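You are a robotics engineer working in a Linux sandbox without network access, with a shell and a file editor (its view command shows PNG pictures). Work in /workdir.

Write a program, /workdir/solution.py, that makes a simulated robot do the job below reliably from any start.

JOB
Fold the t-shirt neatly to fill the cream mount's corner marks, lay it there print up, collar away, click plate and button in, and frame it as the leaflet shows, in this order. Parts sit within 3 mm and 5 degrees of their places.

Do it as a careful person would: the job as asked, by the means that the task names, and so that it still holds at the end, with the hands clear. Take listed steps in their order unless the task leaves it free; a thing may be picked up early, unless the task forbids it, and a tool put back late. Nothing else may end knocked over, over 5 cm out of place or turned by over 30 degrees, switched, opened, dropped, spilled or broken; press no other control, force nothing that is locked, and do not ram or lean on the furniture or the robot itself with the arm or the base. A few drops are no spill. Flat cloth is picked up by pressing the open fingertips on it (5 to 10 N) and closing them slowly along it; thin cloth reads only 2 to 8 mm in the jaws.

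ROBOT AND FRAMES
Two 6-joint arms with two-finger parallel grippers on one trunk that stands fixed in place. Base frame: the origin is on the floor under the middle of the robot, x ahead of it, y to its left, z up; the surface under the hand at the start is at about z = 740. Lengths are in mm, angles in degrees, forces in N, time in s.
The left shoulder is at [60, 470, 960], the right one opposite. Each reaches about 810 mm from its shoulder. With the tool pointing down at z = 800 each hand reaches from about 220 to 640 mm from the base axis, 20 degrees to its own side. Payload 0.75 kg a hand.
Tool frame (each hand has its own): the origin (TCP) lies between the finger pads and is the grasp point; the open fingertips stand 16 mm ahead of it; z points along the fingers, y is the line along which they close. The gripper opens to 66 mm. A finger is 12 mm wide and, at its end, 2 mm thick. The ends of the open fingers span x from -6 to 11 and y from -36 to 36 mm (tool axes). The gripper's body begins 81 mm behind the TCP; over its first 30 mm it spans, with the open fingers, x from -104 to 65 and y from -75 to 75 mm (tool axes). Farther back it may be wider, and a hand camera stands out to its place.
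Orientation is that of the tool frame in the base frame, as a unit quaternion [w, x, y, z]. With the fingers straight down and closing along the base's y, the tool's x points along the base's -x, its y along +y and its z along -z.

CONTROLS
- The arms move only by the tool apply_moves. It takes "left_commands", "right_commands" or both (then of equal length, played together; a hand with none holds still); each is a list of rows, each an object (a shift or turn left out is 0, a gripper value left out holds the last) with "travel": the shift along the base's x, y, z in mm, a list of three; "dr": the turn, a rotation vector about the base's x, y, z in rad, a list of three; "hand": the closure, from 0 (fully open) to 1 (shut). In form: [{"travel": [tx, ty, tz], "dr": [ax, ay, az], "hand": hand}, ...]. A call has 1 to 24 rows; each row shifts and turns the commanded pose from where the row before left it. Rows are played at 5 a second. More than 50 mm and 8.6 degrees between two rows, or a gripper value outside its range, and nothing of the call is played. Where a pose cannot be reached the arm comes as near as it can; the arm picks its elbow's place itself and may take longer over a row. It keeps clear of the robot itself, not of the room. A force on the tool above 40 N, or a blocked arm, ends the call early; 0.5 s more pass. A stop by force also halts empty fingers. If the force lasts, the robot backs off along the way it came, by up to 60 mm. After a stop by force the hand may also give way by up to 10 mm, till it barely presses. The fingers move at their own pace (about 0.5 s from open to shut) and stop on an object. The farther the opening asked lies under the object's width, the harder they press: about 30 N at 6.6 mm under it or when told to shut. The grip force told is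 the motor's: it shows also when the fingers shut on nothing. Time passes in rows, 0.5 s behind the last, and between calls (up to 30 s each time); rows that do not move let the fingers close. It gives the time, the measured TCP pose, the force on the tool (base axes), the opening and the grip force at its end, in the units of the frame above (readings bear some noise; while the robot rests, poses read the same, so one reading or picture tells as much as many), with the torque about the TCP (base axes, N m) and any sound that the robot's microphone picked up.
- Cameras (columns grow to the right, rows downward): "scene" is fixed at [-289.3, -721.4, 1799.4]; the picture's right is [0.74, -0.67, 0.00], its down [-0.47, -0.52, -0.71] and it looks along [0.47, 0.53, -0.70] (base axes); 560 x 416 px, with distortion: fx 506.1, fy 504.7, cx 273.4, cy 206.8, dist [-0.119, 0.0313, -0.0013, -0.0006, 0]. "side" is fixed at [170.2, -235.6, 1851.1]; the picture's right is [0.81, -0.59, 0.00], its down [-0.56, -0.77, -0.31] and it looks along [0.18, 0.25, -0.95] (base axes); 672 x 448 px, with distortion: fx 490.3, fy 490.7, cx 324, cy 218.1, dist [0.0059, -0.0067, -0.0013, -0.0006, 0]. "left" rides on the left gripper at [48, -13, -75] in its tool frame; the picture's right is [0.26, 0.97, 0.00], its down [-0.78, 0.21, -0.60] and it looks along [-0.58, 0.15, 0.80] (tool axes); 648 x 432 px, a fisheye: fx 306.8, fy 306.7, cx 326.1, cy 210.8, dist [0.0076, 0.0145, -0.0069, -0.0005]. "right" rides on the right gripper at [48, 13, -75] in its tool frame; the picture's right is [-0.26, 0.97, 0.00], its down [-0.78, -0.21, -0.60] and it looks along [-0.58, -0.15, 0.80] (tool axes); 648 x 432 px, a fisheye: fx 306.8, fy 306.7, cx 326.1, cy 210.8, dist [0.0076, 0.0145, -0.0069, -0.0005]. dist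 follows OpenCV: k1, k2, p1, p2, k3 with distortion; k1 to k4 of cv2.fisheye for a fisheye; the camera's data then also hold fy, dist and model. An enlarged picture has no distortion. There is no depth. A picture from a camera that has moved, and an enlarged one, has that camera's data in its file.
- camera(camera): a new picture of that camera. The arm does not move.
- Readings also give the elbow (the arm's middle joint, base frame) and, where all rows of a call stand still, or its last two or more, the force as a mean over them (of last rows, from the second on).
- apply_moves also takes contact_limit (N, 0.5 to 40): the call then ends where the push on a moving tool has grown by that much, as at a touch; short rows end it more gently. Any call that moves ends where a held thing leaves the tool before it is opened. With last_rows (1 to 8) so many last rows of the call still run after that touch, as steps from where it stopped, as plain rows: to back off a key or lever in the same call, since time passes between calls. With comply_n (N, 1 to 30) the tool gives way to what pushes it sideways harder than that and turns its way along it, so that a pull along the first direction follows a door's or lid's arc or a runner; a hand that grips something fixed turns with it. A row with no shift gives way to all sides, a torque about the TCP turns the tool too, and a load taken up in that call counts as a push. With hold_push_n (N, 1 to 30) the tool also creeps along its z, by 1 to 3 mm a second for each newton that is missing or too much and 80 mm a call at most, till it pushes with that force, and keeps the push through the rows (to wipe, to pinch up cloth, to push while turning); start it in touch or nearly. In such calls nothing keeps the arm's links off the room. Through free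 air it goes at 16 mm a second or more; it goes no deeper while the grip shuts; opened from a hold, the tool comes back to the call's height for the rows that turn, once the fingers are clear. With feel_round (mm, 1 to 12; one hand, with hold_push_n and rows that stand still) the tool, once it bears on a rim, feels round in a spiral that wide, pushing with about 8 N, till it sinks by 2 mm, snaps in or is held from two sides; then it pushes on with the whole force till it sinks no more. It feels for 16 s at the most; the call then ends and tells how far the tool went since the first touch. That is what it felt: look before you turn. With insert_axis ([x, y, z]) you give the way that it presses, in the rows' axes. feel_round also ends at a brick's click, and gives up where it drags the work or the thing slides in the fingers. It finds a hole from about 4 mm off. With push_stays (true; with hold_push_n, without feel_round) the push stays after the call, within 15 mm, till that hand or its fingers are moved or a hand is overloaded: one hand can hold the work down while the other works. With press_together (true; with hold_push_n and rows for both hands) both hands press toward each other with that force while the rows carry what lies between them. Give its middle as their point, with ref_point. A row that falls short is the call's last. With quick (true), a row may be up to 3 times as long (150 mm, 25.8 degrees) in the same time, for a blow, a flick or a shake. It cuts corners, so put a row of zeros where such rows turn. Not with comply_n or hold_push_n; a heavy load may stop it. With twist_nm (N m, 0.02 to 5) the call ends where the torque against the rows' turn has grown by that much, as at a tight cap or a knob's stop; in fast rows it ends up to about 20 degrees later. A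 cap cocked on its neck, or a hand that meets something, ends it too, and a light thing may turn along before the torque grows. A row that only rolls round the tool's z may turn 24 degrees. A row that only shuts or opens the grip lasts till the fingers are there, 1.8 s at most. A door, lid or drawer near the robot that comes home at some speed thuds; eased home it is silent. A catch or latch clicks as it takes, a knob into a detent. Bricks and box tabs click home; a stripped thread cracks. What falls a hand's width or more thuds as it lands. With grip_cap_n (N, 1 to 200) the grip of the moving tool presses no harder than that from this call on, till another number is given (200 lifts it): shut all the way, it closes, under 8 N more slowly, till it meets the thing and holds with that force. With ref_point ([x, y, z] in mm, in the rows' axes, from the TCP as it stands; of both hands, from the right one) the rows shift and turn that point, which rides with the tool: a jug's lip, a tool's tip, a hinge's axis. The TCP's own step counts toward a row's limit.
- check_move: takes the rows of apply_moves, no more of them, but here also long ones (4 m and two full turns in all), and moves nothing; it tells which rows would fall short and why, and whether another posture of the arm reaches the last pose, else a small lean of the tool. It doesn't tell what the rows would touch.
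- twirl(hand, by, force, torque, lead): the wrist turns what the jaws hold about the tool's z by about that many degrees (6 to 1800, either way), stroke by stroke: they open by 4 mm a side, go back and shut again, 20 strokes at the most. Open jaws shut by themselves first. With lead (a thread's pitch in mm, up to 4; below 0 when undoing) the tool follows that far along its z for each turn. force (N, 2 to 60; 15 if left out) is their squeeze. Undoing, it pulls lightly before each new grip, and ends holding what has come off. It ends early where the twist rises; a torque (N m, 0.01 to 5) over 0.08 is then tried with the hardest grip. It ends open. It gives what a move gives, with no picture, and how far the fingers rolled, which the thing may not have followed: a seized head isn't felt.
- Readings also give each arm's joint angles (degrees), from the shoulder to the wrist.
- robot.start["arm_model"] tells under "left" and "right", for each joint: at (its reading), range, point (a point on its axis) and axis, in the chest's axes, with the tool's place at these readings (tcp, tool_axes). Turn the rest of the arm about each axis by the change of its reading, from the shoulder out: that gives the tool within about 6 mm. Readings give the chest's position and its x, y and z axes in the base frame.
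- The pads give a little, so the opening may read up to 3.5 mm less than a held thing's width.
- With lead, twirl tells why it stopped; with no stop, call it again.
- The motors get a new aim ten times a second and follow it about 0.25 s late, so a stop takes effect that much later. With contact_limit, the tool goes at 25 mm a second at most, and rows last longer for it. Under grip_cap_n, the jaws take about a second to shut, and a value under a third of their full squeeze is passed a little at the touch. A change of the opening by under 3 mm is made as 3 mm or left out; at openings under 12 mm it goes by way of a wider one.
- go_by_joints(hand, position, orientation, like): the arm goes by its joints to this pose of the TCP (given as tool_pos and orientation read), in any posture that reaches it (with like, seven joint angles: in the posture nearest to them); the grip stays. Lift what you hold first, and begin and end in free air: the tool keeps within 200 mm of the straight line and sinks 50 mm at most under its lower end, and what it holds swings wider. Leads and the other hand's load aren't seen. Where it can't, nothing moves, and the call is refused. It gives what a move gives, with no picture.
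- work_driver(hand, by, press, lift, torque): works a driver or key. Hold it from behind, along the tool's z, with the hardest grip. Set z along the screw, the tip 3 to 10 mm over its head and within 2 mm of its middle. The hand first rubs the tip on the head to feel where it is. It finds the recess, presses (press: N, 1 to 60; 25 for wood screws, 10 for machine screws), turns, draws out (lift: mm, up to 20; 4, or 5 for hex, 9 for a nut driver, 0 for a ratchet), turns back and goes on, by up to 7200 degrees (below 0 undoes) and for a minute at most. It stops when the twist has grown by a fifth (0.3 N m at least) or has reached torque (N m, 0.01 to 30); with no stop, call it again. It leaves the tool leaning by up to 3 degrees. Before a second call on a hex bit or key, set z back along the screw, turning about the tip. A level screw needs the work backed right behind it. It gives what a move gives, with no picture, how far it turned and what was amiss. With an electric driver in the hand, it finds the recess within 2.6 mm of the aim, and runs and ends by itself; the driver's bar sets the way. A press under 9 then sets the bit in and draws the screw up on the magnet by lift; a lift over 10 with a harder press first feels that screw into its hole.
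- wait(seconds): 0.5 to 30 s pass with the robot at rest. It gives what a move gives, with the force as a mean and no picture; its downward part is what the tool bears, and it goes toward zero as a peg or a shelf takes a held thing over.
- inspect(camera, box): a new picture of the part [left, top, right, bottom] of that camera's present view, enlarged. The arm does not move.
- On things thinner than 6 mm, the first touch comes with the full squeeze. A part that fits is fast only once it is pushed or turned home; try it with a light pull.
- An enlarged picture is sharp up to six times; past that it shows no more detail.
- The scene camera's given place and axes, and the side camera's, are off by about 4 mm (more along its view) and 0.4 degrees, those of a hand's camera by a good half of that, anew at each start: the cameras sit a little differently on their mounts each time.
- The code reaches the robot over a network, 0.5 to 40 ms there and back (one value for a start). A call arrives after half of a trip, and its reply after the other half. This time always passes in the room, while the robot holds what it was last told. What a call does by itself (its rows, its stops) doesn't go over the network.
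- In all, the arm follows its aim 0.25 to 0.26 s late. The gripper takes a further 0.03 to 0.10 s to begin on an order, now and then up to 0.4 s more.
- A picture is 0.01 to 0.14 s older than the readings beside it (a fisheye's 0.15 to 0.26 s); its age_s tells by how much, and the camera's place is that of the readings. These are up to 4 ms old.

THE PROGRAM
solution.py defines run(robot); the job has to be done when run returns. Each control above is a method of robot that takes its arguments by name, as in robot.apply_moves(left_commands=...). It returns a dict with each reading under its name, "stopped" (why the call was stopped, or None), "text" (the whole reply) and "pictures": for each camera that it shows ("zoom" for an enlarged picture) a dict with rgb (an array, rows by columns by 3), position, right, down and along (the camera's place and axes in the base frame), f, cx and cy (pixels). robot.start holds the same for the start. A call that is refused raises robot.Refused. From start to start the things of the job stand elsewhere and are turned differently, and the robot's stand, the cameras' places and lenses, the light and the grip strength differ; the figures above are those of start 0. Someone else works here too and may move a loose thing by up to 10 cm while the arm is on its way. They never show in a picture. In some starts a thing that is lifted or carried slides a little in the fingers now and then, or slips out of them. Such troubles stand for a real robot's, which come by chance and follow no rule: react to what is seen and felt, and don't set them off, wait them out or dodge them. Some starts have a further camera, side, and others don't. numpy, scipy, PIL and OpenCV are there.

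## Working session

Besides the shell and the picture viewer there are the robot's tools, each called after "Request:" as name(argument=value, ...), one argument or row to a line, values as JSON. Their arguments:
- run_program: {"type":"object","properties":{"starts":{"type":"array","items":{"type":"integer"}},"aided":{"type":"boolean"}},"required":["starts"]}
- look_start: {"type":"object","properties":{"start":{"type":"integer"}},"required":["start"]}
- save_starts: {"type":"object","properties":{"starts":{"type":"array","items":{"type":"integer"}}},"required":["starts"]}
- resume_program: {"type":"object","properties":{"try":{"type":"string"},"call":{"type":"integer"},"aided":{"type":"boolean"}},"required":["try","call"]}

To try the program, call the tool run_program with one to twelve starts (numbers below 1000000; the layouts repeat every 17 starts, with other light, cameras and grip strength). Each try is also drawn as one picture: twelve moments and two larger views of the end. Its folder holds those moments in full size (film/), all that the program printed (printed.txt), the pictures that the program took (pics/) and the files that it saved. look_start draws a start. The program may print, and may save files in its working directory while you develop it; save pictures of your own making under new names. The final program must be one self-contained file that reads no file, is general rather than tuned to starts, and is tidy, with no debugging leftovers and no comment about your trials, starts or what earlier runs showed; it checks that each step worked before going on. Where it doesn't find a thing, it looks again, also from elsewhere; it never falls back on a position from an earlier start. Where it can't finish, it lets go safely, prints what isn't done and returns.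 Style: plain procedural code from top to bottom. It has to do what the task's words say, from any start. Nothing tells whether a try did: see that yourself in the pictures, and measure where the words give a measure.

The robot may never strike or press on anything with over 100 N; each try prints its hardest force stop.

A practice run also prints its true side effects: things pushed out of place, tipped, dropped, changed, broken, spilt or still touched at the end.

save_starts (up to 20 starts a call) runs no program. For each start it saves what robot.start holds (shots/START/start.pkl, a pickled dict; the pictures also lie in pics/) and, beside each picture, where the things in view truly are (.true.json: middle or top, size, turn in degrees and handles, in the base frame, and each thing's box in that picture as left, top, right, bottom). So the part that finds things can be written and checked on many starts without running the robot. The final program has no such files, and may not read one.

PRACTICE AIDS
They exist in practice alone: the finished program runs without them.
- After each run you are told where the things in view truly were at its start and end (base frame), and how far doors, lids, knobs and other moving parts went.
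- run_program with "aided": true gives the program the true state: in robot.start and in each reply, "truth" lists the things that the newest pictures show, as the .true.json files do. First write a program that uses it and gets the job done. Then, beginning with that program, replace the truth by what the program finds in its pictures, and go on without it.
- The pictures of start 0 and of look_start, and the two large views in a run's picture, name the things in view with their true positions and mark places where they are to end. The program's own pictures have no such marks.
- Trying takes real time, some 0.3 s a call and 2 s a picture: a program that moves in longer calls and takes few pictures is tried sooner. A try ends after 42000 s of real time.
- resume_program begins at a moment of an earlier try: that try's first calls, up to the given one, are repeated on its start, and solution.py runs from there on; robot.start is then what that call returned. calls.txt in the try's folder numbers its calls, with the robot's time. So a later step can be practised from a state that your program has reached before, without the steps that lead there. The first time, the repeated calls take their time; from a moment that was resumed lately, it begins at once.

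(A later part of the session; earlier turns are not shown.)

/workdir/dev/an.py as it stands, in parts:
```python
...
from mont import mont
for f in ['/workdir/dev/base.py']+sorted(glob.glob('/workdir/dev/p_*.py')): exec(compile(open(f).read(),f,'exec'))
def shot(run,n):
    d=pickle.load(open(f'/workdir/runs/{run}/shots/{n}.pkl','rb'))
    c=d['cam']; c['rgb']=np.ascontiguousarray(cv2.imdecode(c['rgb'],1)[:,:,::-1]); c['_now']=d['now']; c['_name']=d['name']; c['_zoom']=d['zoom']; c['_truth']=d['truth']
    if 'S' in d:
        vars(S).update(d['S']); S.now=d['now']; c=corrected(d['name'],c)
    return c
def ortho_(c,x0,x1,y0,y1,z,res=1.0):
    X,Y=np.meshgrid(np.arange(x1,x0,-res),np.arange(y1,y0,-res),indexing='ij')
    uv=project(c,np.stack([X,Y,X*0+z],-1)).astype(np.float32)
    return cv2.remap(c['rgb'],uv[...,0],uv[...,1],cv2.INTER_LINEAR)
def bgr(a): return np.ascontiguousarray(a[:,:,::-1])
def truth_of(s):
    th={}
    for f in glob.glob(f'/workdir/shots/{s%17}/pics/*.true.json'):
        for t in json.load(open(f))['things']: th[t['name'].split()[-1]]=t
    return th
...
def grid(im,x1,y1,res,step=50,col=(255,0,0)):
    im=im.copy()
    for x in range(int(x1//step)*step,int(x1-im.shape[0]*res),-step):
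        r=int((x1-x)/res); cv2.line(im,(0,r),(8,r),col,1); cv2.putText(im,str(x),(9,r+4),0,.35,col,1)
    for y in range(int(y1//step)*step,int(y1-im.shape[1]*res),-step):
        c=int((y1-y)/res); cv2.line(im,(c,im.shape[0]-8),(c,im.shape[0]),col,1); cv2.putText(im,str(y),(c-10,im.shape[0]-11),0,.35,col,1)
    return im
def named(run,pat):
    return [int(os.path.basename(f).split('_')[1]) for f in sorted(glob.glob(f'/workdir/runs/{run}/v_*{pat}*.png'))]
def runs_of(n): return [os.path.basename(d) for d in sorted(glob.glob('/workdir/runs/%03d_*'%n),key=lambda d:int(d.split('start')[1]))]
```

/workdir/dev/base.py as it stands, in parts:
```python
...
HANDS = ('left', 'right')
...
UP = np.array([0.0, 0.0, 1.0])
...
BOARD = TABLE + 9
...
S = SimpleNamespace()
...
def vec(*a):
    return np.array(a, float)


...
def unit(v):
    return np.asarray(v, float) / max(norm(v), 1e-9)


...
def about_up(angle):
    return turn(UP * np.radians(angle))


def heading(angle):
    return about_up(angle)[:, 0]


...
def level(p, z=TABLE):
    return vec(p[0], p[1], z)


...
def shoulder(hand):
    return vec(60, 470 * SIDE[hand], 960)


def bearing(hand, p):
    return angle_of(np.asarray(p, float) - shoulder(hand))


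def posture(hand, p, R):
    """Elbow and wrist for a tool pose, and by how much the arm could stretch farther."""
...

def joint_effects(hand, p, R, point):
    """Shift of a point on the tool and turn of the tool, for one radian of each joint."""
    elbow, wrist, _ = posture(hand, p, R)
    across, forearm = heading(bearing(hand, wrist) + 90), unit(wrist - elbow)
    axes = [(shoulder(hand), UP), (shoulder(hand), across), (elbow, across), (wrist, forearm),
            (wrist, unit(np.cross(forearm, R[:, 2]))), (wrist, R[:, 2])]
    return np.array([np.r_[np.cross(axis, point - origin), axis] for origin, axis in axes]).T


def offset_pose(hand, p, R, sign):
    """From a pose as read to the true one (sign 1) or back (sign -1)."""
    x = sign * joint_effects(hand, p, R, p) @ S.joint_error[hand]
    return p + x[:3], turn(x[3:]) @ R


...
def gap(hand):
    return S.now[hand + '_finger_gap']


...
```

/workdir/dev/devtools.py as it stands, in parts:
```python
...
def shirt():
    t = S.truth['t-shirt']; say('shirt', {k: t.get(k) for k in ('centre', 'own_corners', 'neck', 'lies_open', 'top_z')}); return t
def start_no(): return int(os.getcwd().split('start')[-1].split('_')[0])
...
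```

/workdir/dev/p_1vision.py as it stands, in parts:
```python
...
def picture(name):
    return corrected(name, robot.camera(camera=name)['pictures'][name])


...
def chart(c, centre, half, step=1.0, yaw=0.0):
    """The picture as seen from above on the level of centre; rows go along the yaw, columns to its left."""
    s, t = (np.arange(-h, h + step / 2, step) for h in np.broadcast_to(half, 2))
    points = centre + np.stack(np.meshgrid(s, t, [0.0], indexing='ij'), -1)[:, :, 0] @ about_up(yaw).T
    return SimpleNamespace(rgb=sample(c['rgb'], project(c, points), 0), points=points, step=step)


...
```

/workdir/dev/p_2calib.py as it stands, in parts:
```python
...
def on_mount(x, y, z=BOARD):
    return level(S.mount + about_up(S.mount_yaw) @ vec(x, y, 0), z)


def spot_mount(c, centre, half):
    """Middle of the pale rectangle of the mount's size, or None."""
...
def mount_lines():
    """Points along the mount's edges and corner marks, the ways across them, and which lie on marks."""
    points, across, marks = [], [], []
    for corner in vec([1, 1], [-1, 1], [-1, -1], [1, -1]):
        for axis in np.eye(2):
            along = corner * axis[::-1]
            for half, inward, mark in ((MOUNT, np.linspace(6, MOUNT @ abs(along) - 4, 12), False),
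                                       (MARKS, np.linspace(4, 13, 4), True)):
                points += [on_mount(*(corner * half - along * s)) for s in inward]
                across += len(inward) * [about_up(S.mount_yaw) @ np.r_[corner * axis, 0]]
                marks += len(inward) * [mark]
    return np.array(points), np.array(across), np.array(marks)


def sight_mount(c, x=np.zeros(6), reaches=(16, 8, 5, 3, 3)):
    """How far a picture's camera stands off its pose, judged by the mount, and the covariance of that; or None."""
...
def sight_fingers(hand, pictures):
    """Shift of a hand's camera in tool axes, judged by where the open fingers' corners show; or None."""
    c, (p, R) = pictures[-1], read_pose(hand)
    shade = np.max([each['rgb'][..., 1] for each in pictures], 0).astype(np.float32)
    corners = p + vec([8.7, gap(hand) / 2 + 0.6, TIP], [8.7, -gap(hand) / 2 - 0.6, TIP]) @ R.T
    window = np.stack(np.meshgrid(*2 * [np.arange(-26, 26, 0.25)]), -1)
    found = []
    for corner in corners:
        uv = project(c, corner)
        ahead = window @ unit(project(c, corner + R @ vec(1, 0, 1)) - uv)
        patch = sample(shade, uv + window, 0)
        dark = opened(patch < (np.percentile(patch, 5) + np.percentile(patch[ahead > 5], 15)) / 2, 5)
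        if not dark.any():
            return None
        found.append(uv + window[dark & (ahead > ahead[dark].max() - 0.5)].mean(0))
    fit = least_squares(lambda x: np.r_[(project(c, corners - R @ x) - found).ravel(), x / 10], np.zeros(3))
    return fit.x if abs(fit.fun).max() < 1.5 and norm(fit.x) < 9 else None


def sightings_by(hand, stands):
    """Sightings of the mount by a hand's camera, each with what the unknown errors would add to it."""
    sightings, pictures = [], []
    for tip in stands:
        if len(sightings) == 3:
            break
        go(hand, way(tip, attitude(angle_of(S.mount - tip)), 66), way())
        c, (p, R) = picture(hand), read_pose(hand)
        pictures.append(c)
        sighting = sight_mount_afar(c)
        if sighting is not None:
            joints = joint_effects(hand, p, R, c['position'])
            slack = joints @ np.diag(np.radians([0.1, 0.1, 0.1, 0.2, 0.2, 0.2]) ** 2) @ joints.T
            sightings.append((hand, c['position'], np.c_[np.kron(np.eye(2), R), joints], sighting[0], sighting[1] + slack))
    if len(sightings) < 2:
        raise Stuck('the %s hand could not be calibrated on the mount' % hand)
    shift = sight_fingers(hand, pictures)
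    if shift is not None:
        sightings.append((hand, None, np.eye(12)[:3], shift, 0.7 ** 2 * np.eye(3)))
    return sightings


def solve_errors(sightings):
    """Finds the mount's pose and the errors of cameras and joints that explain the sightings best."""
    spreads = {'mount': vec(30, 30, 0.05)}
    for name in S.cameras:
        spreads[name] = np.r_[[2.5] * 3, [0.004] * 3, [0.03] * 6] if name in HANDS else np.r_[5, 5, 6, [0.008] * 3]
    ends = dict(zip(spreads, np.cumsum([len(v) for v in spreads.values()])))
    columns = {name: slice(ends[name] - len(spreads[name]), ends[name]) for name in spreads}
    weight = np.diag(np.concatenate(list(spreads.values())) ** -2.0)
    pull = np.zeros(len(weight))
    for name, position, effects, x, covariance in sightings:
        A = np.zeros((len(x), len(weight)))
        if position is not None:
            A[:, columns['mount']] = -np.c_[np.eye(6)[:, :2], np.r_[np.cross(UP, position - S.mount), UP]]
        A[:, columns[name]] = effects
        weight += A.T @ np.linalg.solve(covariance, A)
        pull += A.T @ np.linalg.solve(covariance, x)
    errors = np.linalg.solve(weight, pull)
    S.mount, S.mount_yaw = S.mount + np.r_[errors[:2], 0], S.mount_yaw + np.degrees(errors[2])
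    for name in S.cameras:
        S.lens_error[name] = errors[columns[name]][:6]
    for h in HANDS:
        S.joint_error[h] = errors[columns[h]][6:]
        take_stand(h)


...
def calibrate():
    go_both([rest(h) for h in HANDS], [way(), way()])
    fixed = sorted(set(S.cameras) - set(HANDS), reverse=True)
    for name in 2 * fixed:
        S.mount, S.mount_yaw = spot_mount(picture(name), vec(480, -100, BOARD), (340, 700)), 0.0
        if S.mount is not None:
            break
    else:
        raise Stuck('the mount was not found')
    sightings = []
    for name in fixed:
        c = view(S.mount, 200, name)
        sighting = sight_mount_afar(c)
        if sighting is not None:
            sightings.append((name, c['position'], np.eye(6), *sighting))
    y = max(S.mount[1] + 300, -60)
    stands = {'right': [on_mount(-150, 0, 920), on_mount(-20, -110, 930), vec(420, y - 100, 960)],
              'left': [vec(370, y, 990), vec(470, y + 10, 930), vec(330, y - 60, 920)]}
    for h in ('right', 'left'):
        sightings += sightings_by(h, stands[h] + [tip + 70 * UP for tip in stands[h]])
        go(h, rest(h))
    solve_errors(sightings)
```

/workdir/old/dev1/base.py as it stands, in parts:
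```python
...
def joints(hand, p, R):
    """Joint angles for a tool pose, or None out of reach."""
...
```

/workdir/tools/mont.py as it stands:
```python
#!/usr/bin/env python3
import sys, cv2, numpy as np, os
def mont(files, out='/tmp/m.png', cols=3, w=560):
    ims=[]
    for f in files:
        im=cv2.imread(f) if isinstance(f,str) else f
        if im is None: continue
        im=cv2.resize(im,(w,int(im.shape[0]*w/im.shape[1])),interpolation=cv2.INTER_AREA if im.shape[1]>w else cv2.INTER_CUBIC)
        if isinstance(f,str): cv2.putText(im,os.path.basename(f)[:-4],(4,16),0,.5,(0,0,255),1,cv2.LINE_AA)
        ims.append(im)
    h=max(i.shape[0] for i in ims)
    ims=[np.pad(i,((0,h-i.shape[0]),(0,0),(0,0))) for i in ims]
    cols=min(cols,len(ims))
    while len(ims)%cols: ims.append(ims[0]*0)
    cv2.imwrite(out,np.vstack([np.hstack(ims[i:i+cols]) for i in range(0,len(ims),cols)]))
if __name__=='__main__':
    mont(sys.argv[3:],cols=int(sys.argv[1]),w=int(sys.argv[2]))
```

```bash
cd /workdir; python3 - <<'E'
s=open('dev/base.py').read()
a=s.index('def joint_effects'); b=s.index('def offset_pose')
s=s[:a]+'''def arm_effects(hand, p, R, point):
    """Shift of a point on the tool and turn of the tool, for a radian of each joint and a mm of the arm's foot."""
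    elbow, wrist, _ = posture(hand, p, R)
    across, forearm = heading(bearing(hand, wrist) + 90), unit(wrist - elbow)
    axes = [(shoulder(hand), UP), (shoulder(hand), across), (elbow, across), (wrist, forearm),
            (wrist, unit(np.cross(forearm, R[:, 2]))), (wrist, R[:, 2])]
    return np.c_[np.transpose([np.r_[np.cross(axis, point - origin), axis] for origin, axis in axes]), np.eye(6, 3)]


'''+s[b:]
s=s.replace('joint_effects','arm_effects').replace('joint_error','arm_error').replace("S.arm_error = {h: np.zeros(6)","S.arm_error = {h: np.zeros(9)")
open('dev/base.py','w').write(s)
s=open('dev/p_1vision.py').read().replace('joint_effects','arm_effects').replace('joint_error','arm_error'); open('dev/p_1vision.py','w').write(s)
s=open('dev/p_2calib.py').read().replace('joint_effects','arm_effects').replace('joint_error','arm_error')
s=s.replace("    return level(S.mount + about_up(S.mount_yaw) @ vec(x, y, 0), z)","    return level(S.mount + vec(x, y, 0), z)")
s=s.replace("[about_up(S.mount_yaw) @ np.r_[corner * axis, 0]]","[np.r_[corner * axis, 0]]")
s=s.replace("""            joints = arm_effects(hand, p, R, c['position'])
            slack = joints @ np.diag(np.radians([0.1, 0.1, 0.1, 0.2, 0.2, 0.2]) ** 2) @ joints.T
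            sightings.append((hand, c['position'], np.c_[np.kron(np.eye(2), R), joints], sighting[0], sighting[1] + slack))
""","""            effects = np.c_[np.kron(np.eye(2), R), arm_effects(hand, p, R, c['position'])]
            sightings.append((hand, 1, effects, sighting[0], sighting[1] + np.diag(np.repeat([0.6, 0.0025], 3) ** 2)))
""").replace("(hand, None, np.eye(12)[:3], shift","(hand, 0, np.eye(3, 15), shift").replace("gap(hand) / 2 + 0.6","gap(hand) / 2 + 1").replace("-gap(hand) / 2 - 0.6","-gap(hand) / 2 - 1")
s=s.replace("(name, c['position'], np.eye(6), *sighting)","(name, 1, np.eye(6), *sighting)").replace("S.mount, S.mount_yaw = spot_mount(picture(name), vec(480, -100, BOARD), (340, 700)), 0.0","S.mount = spot_mount(picture(name), vec(480, -100, BOARD), (340, 700))")
s=s.replace("vec(30, 30, 0.05)}","vec(30, 30)}").replace("spreads[name] = np.r_[[2.5] * 3, [0.004] * 3, [0.03] * 6] if name in HANDS else np.r_[5, 5, 6, [0.008] * 3]","spreads[name] = (np.repeat([2.5, 0.004, 0.025, 0.01, 0.04, 8], [3, 3, 1, 2, 3, 3]) if name in HANDS\n                         else np.repeat([5, 0.008], 3))")
s=s.replace("""    for name, position, effects, x, covariance in sightings:""","""    for name, by_mount, effects, x, covariance in sightings:""").replace("""        if position is not None:
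            A[:, columns['mount']] = -np.c_[np.eye(6)[:, :2], np.r_[np.cross(UP, position - S.mount), UP]]
""","""        A[:, columns['mount']] = -by_mount * np.eye(len(x), 2)
""").replace("    S.mount, S.mount_yaw = S.mount + np.r_[errors[:2], 0], S.mount_yaw + np.degrees(errors[2])\n","    S.mount = S.mount + np.r_[errors[:2], 0]\n").replace("Finds the mount's pose","Finds the mount's place")
open('dev/p_2calib.py','w').write(s)
s=open('dev/an.py').read()
s=s.replace("vars(S).update(d['S']); S.now=d['now']; c=corrected","vars(S).update(d['S']); S.now=d['now']\n        if run.startswith('030'): recal(run)\n        c=corrected")
s+='''
def recal(run):
    s,S.mount=pickle.load(open(f'/workdir/runs/{run}/sight.pkl','rb')); S.arm_error={h:np.zeros(9) for h in HANDS}; S.lens_error={}; S.sent={}; S.aim={}
    solve_errors([(n,int(p is not None),np.c_[E,np.eye(len(x),3)*(p is not None)] if n in HANDS else E,x-(0 if len(x)==6 else vec(0,0,1.2)),C) for n,p,E,x,C in s])
def named_shot(run,pat): return shot(run,named(run,pat)[0])
'''
open('dev/an.py','w').write(s)
E
cat > /tmp/t.py <<'E'
exec(open('/workdir/dev/an.py').read())
ims=[]
for run in runs_of(30):
    c=named_shot(run,'hholes'); T=truth_of(int(run.split('start')[1])); r=sight_mount(c)
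    e=[]
    for y in (20,-20):
        m=chart(c,on_mount(-119,y),7,.25); g=m.rgb[...,0].astype(float); w=np.clip(np.median(g)*.7-g,0,None); e.append(((m.points*w[...,None]).sum((0,1))/max(w.sum(),1e-9)-on_mount(-119,y))[:2])
    print(run[9:],S.mount[:2]-T['holder']['centre'][:2]-[177,5],*[np.r_[np.degrees(S.arm_error[h][:6]),S.arm_error[h][6:]] for h in HANDS],*e)
    c=named_shot(run,'hframe'); cs=named_shot(run,'_frame'); F=T['frame']; cen=vec(*F['centre'][:2],788)+np.r_[S.mount[:2]-T['holder']['centre'][:2]-[177,5],0]
    a,b=(chart(k,cen,(125,165),1,F['yaw']).rgb for k in (c,cs)); ims.append(np.dstack([a[...,1],b[...,1],b[...,1]]))
mont(ims,cols=6,w=300)
E
python3 /tmp/t.py
```

```text
221 [-0.6 -0.9] [-1.6  0.1 -0.   4.4 -0.9  1.3 -1.3 -3.9 -3.4] [-0.   0.2 -0.   0.6  0.2  1.5  1.1 -1.8  0.1] [-0.  1.] [-0.1  0.9]
222 [2.9 0.9] [-0.4 -0.3  0.1  0.9 -1.7  0.6 -1.  -0.3 -3.2] [-0.2 -0.1  0.  -0.9 -1.1  2.3 -1.9  5.4  4.6] [0.9 1.5] [0.9 1.3]
223 [-0.1  2.4] [ 0.7  0.   0.1 -0.6  0.9  2.8  0.2 -0.3  2.2] [ 1.6  0.3 -0.1 -4.8 -1.7 -1.8 -5.3  4.8  2. ] [0.1 0.5] [-0.2 -0.1]
224 [-1.3  1.1] [ 0.6 -0.2 -0.  -1.1  1.2 -0.2  0.5 -1.5 -2.9] [-0.8  0.1  0.1  2.3  0.2  2.  -0.5 -2.3  1.7] [0.8 0.1] [ 0.4 -0.3]
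225 [2.  0.5] [-0.  -0.  -0.  -0.2 -0.1 -3.8  2.2 -2.9 -0.7] [-0.3  0.1  0.1  1.1 -2.2 -0.3 -4.4 -1.6  0.9] [-1.1 -0. ] [-1.1 -0.1]
226 [-0.3 -1.1] [ 0.1  0.1  0.5 -4.6 -4.5 -1.7 -2.1 11.7 12.6] [ 0.6  0.2  0.2 -2.2 -2.9  0.2 -9.5  0.8  1.2] [-0.2 -0.5] [-0.2 -0.8]
227 [1.7 0.7] [ 0.9 -0.3 -0.  -2.5  1.8 -2.3  4.4 -0.4 -0.5] [ 0.2  0.2  0.3  0.1 -2.8 -1.9 -5.4 -1.5  2.5] [ 0.1 -0.4] [-0.1 -0.8]
228 [1.6 0.3] [  0.7  -0.2  -0.2  -1.7  -2.9   0.4 -10.1   2.3   2.1] [ 0.9  0.3  0.  -1.9  1.2 -2.3  7.5  1.   1.4] [-0.8 -2.1] [-0.9 -2.2]
229 [4.6 0.6] [-0.2 -0.  -0.1 -0.3 -2.9 -2.  -2.2  0.5 -0.3] [ 0.2  0.2  0.4 -1.  -2.6  0.7 -2.   0.4  3.2] [-1.5  0.8] [-1.6  0.3]
230 [-0.5 -3.2] [ 0.6 -0.2 -0.2 -2.4 -1.1  1.8 -2.4 -4.4 -1.5] [ 0.5  0.2 -0.2 -1.3 -0.4 -2.  -1.8 -3.9 -0.5] [-0.4 -0.3] [-0.6 -0.5]
233 [ 2.6 -0.5] [ 0.4  0.2  0.4 -0.4 -2.4  0.5 -5.9 -2.5  1.6] [-0.2 -0.2 -0.1  1.7 -1.  -4.5  0.5 -3.6 -1.6] [ 0.6 -1.2] [ 0.3 -0.9]
235 [-0.6 -0.5] [ 0.4 -0.1  0.1 -3.3 -1.8  4.9  1.2  5.1 -0.1] [ 0.4 -0.   0.6 -1.6 -2.3 -0.7 -6.1  1.2  2.5] [-1.5 -0.9] [-1.7 -1. ]
```

View /tmp/m.png

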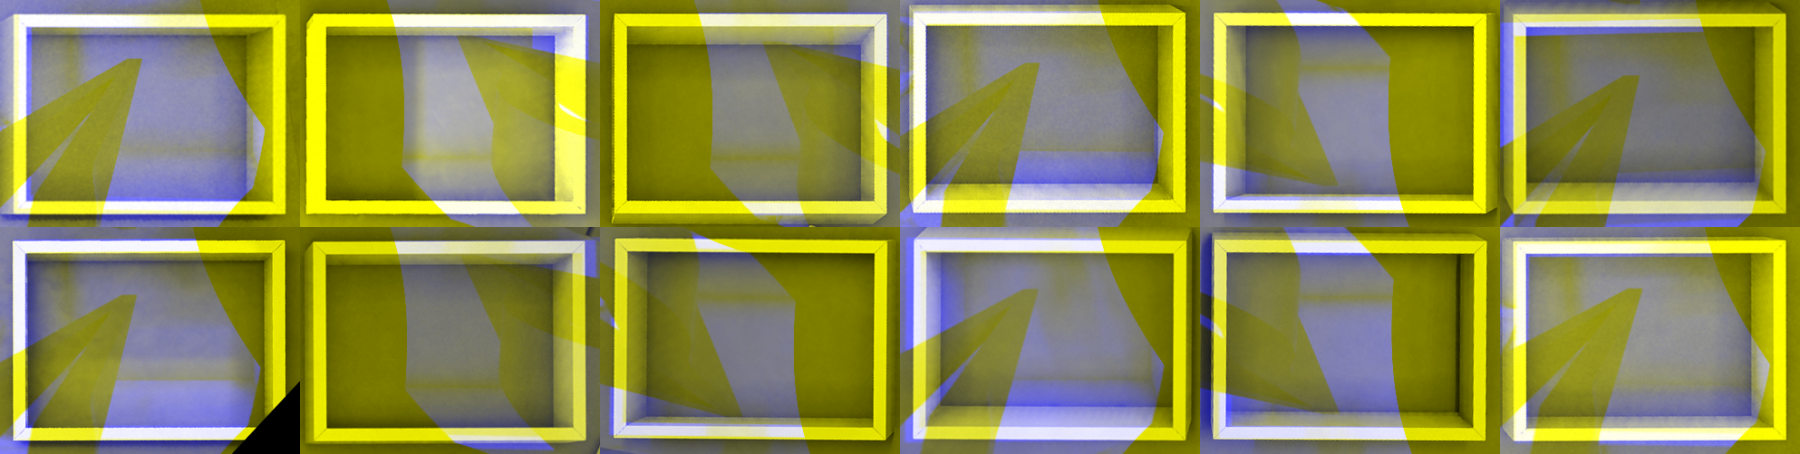

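```bash
cd /workdir; sed -i 's/np.repeat(\[2.5, 0.004, 0.025, 0.01, 0.04, 8\]/np.repeat([2.5, 0.004, 0.015, 0.005, 0.04, 6]/' dev/p_2calib.py; cat > /tmp/t.py <<'E'
exec(open('/workdir/dev/an.py').read())
ims=[]
for run in [runs_of(30)[i] for i in (0,1,5,9)]:
  T=truth_of(int(run.split('start')[1])); t=T['t-shirt']
  for pat in ('_heap.','hheap'):
    c=shot(run,int(os.path.basename(glob.glob(f'runs/{run}/v_*{pat}*')[0]).split('_')[1]))
    d=np.r_[S.mount[:2]-T['holder']['centre'][:2]-[177,5],0]
    m=chart(c,level(vec(*t['centre'])+d,770),130,.58); im=bgr(m.rgb[::-1,::-1])
    for P,l in zip(t['own_corners']+[t['neck']],'ABCDN'):
        P=vec(*P)+d; Q=c['position']+(P-c['position'])*(770-c['position'][2])/(P[2]-c['position'][2]); u=((m.points[-1,-1]-Q)/.58).round().astype(int)
        cv2.circle(im,(u[1],u[0]),2,(0,0,255),-1); cv2.putText(im,l,(u[1]+4,u[0]),0,.4,(0,0,255),1)
    ims.append(im)
mont(ims,cols=4,w=449)
E
python3 /tmp/t.py
```

```text
(no output)
```

View /tmp/m.png

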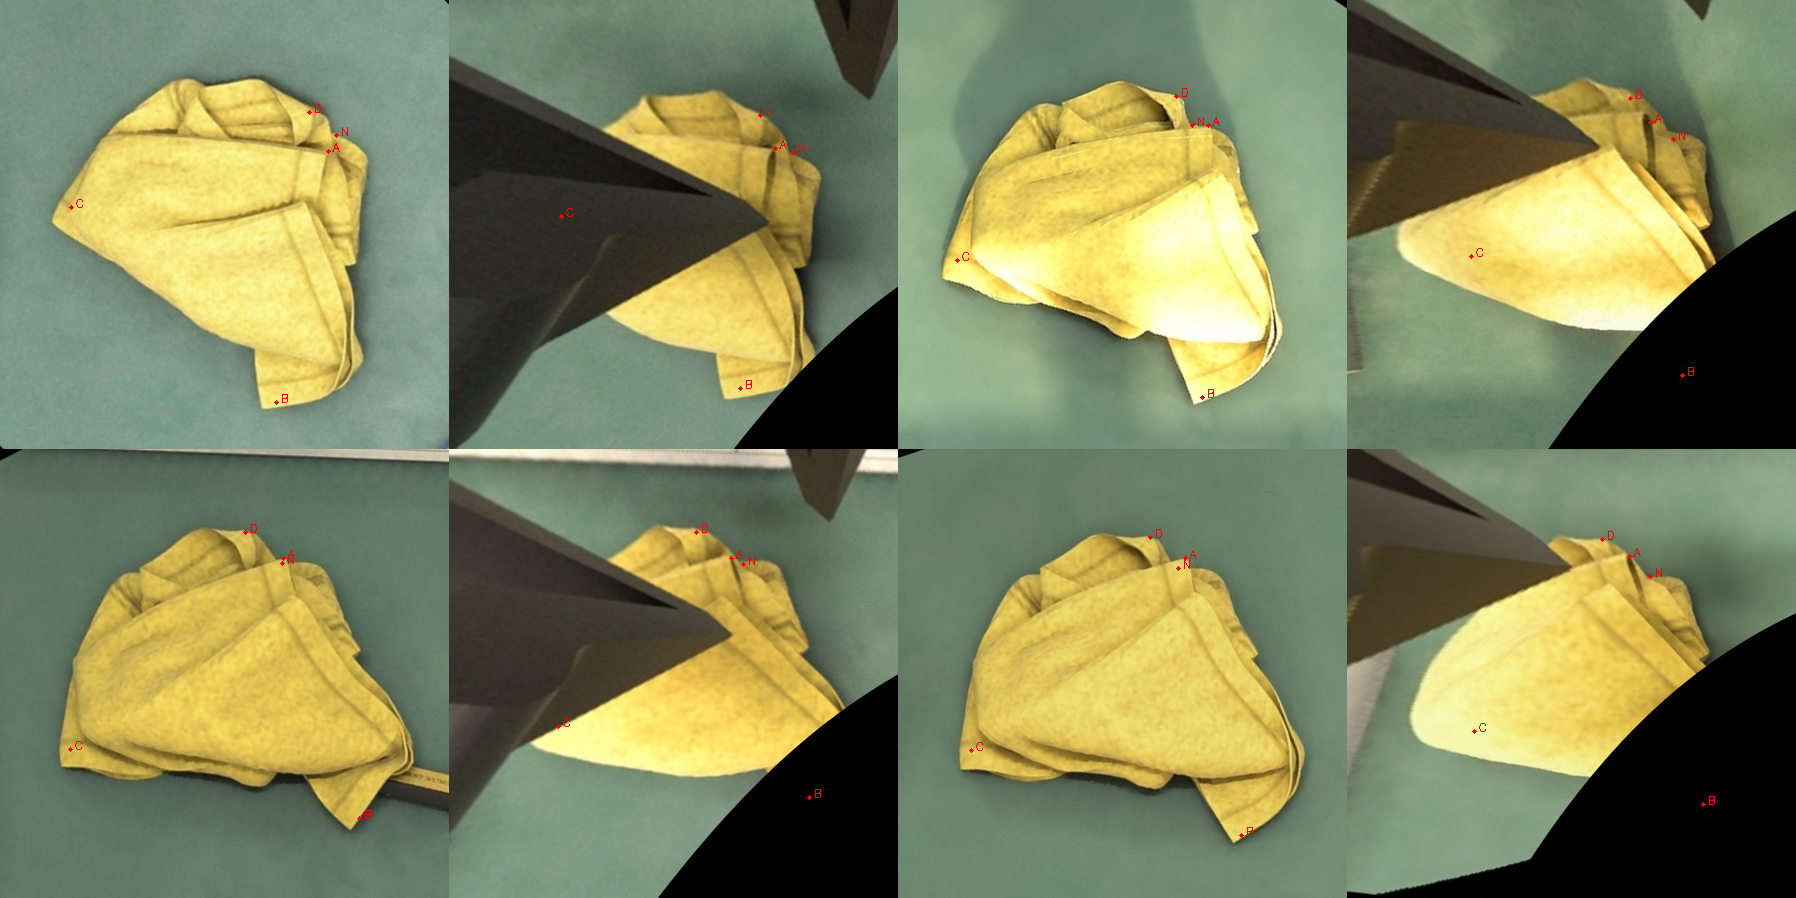

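```bash
cd /workdir; cat > /tmp/t.py <<'E'
exec(open('/workdir/dev/an.py').read())
ims=[]
for run in runs_of(30):
    c=named_shot(run,'_all.'); m=chart(c,vec(530,-20,745),(400,760),3.4); im=grid(bgr(m.rgb[::-1,::-1]),930,740,3.4,200); cv2.putText(im,str(int(run.split('start')[1])%17),(40,14),0,.5,(0,0,255),1); ims.append(im)
mont(ims,cols=4,w=ims[0].shape[1])
E
python3 /tmp/t.py
```

```text
Traceback (most recent call last):
  File "/tmp/t.py", line 4, in <module>
    c=named_shot(run,'_all.'); m=chart(c,vec(530,-20,745),(400,760),3.4); im=grid(bgr(m.rgb[::-1,::-1]),930,740,3.4,200); cv2.putText(im,str(int(run.split('start')[1])%17),(40,14),0,.5,(0,0,255),1); ims.append(im)
  File "<string>", line 39, in named_shot
IndexError: list index out of range
```

View /tmp/m.png

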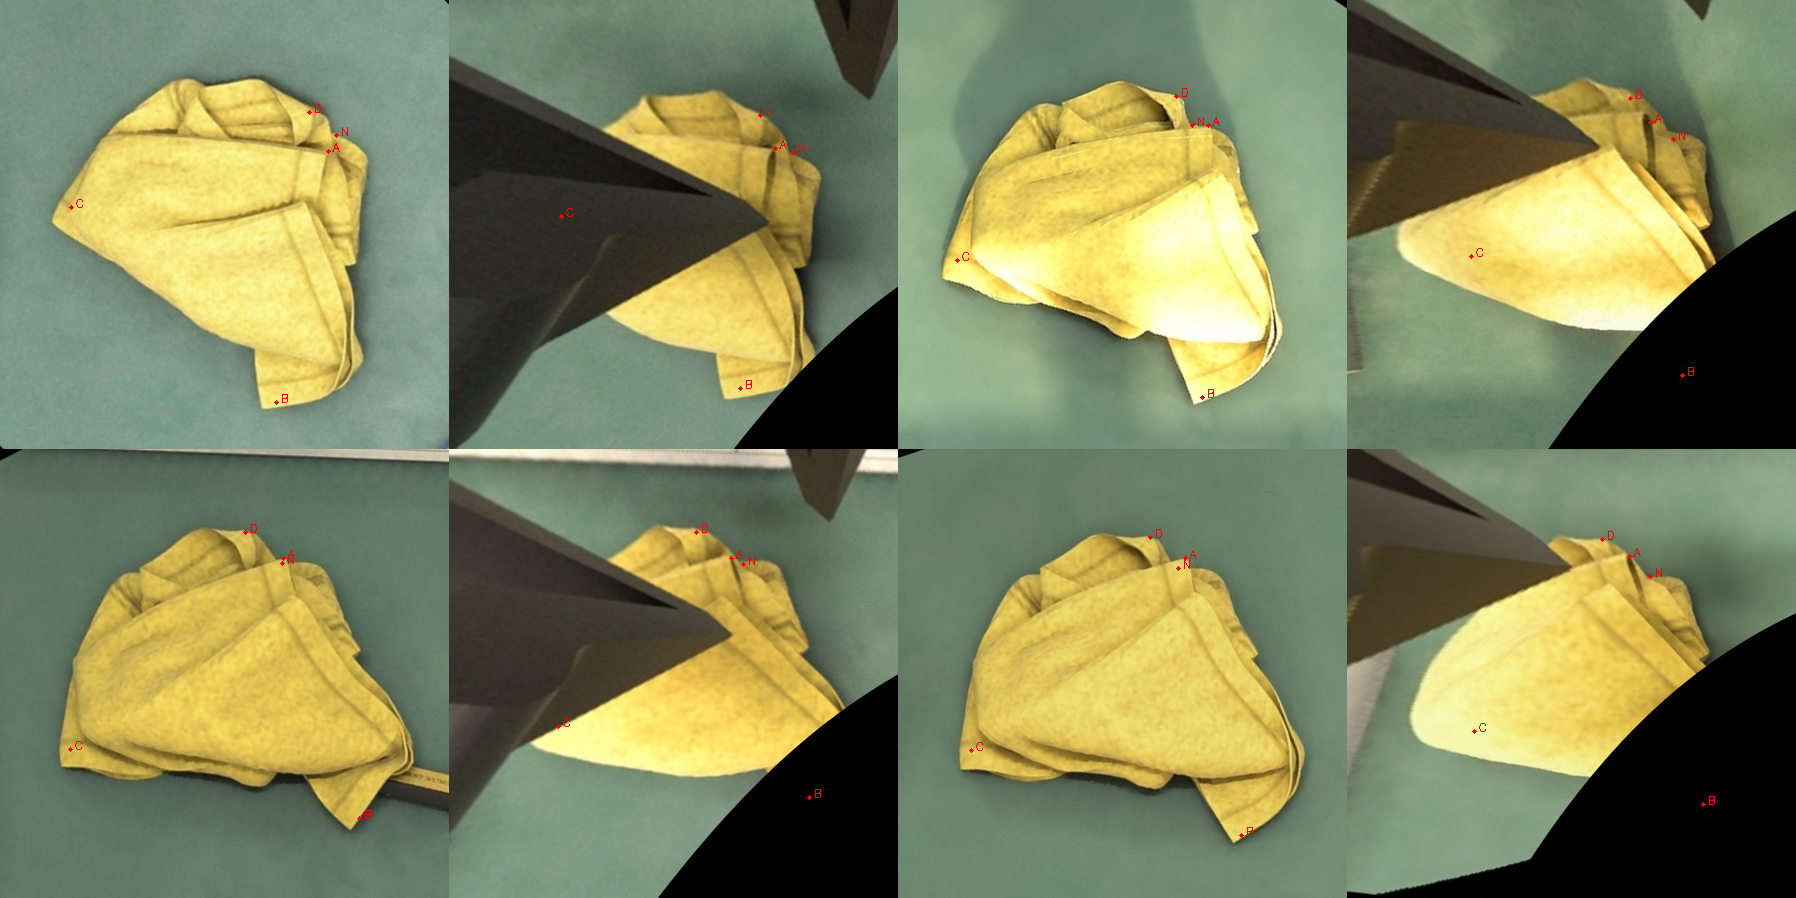

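```bash
cd /workdir; cat >> dev/an.py <<'E'
def named(run,pat):
    return [int(os.path.basename(f).split('_')[1].split('.')[0]) for f in sorted(glob.glob(f'/workdir/runs/{run}/v_*_{pat}.png'))]
def plan_view(c,x0,x1,y0,y1,res,z=745,label=''):
    im=cv2.resize(bgr(ortho_(c,x0,x1,y0,y1,z,res/2)),None,fx=.5,fy=.5,interpolation=cv2.INTER_AREA)
    im=grid(im,x1,y1,res,200 if res>2.5 else 100 if res>1 else 50); cv2.putText(im,label,(40,14),0,.45,(0,0,255),1,cv2.LINE_AA); return im
E
cat > tools/o <<'E'
#!/usr/bin/env python3
# tools/o RUN PATTERNS x0,x1,y0,y1 cols res [starts]: top-down montage; 'm' prefix = relative to the mount, 'z' = relative to fold zone
exec(open('/workdir/dev/an.py').read())
a=sys.argv[1:]+[None]*4; rel=a[2][0] if a[2][0] in 'mz' else ''; box=np.array(list(map(float,a[2].lstrip('mz').split(',')))); res=float(a[4]); ims=[]
for n in a[0].split(','):
  for run in runs_of(int(n)):
    s=run.split('start')[1]
    if a[5] and s not in a[5].split(','): continue
    for f in sorted({f for p in a[1].split(',') for f in glob.glob(f'/workdir/runs/{run}/v_*_{p}.png')}):
        k=os.path.basename(f)[:-4].split('_'); c=shot(run,int(k[1]))
        o=np.repeat({'':vec(0,0),'m':S.mount[:2],'z':vec(getattr(S,'edge',0),getattr(S,'lane',0))}[rel],2)
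        ims.append(plan_view(c,*(box+o),res,755,s+' '+k[1]+k[2]))
mont(ims,cols=int(a[3]),w=ims[0].shape[1])
E
sed -i "s#glob.glob(d+'/v_\*%s\*.png'%p)#glob.glob(d+'/v_*_%s.png'%p)#" tools/v; tools/o 30 all 130,930,-780,740 4 3.4
```

```text
(no output)
```

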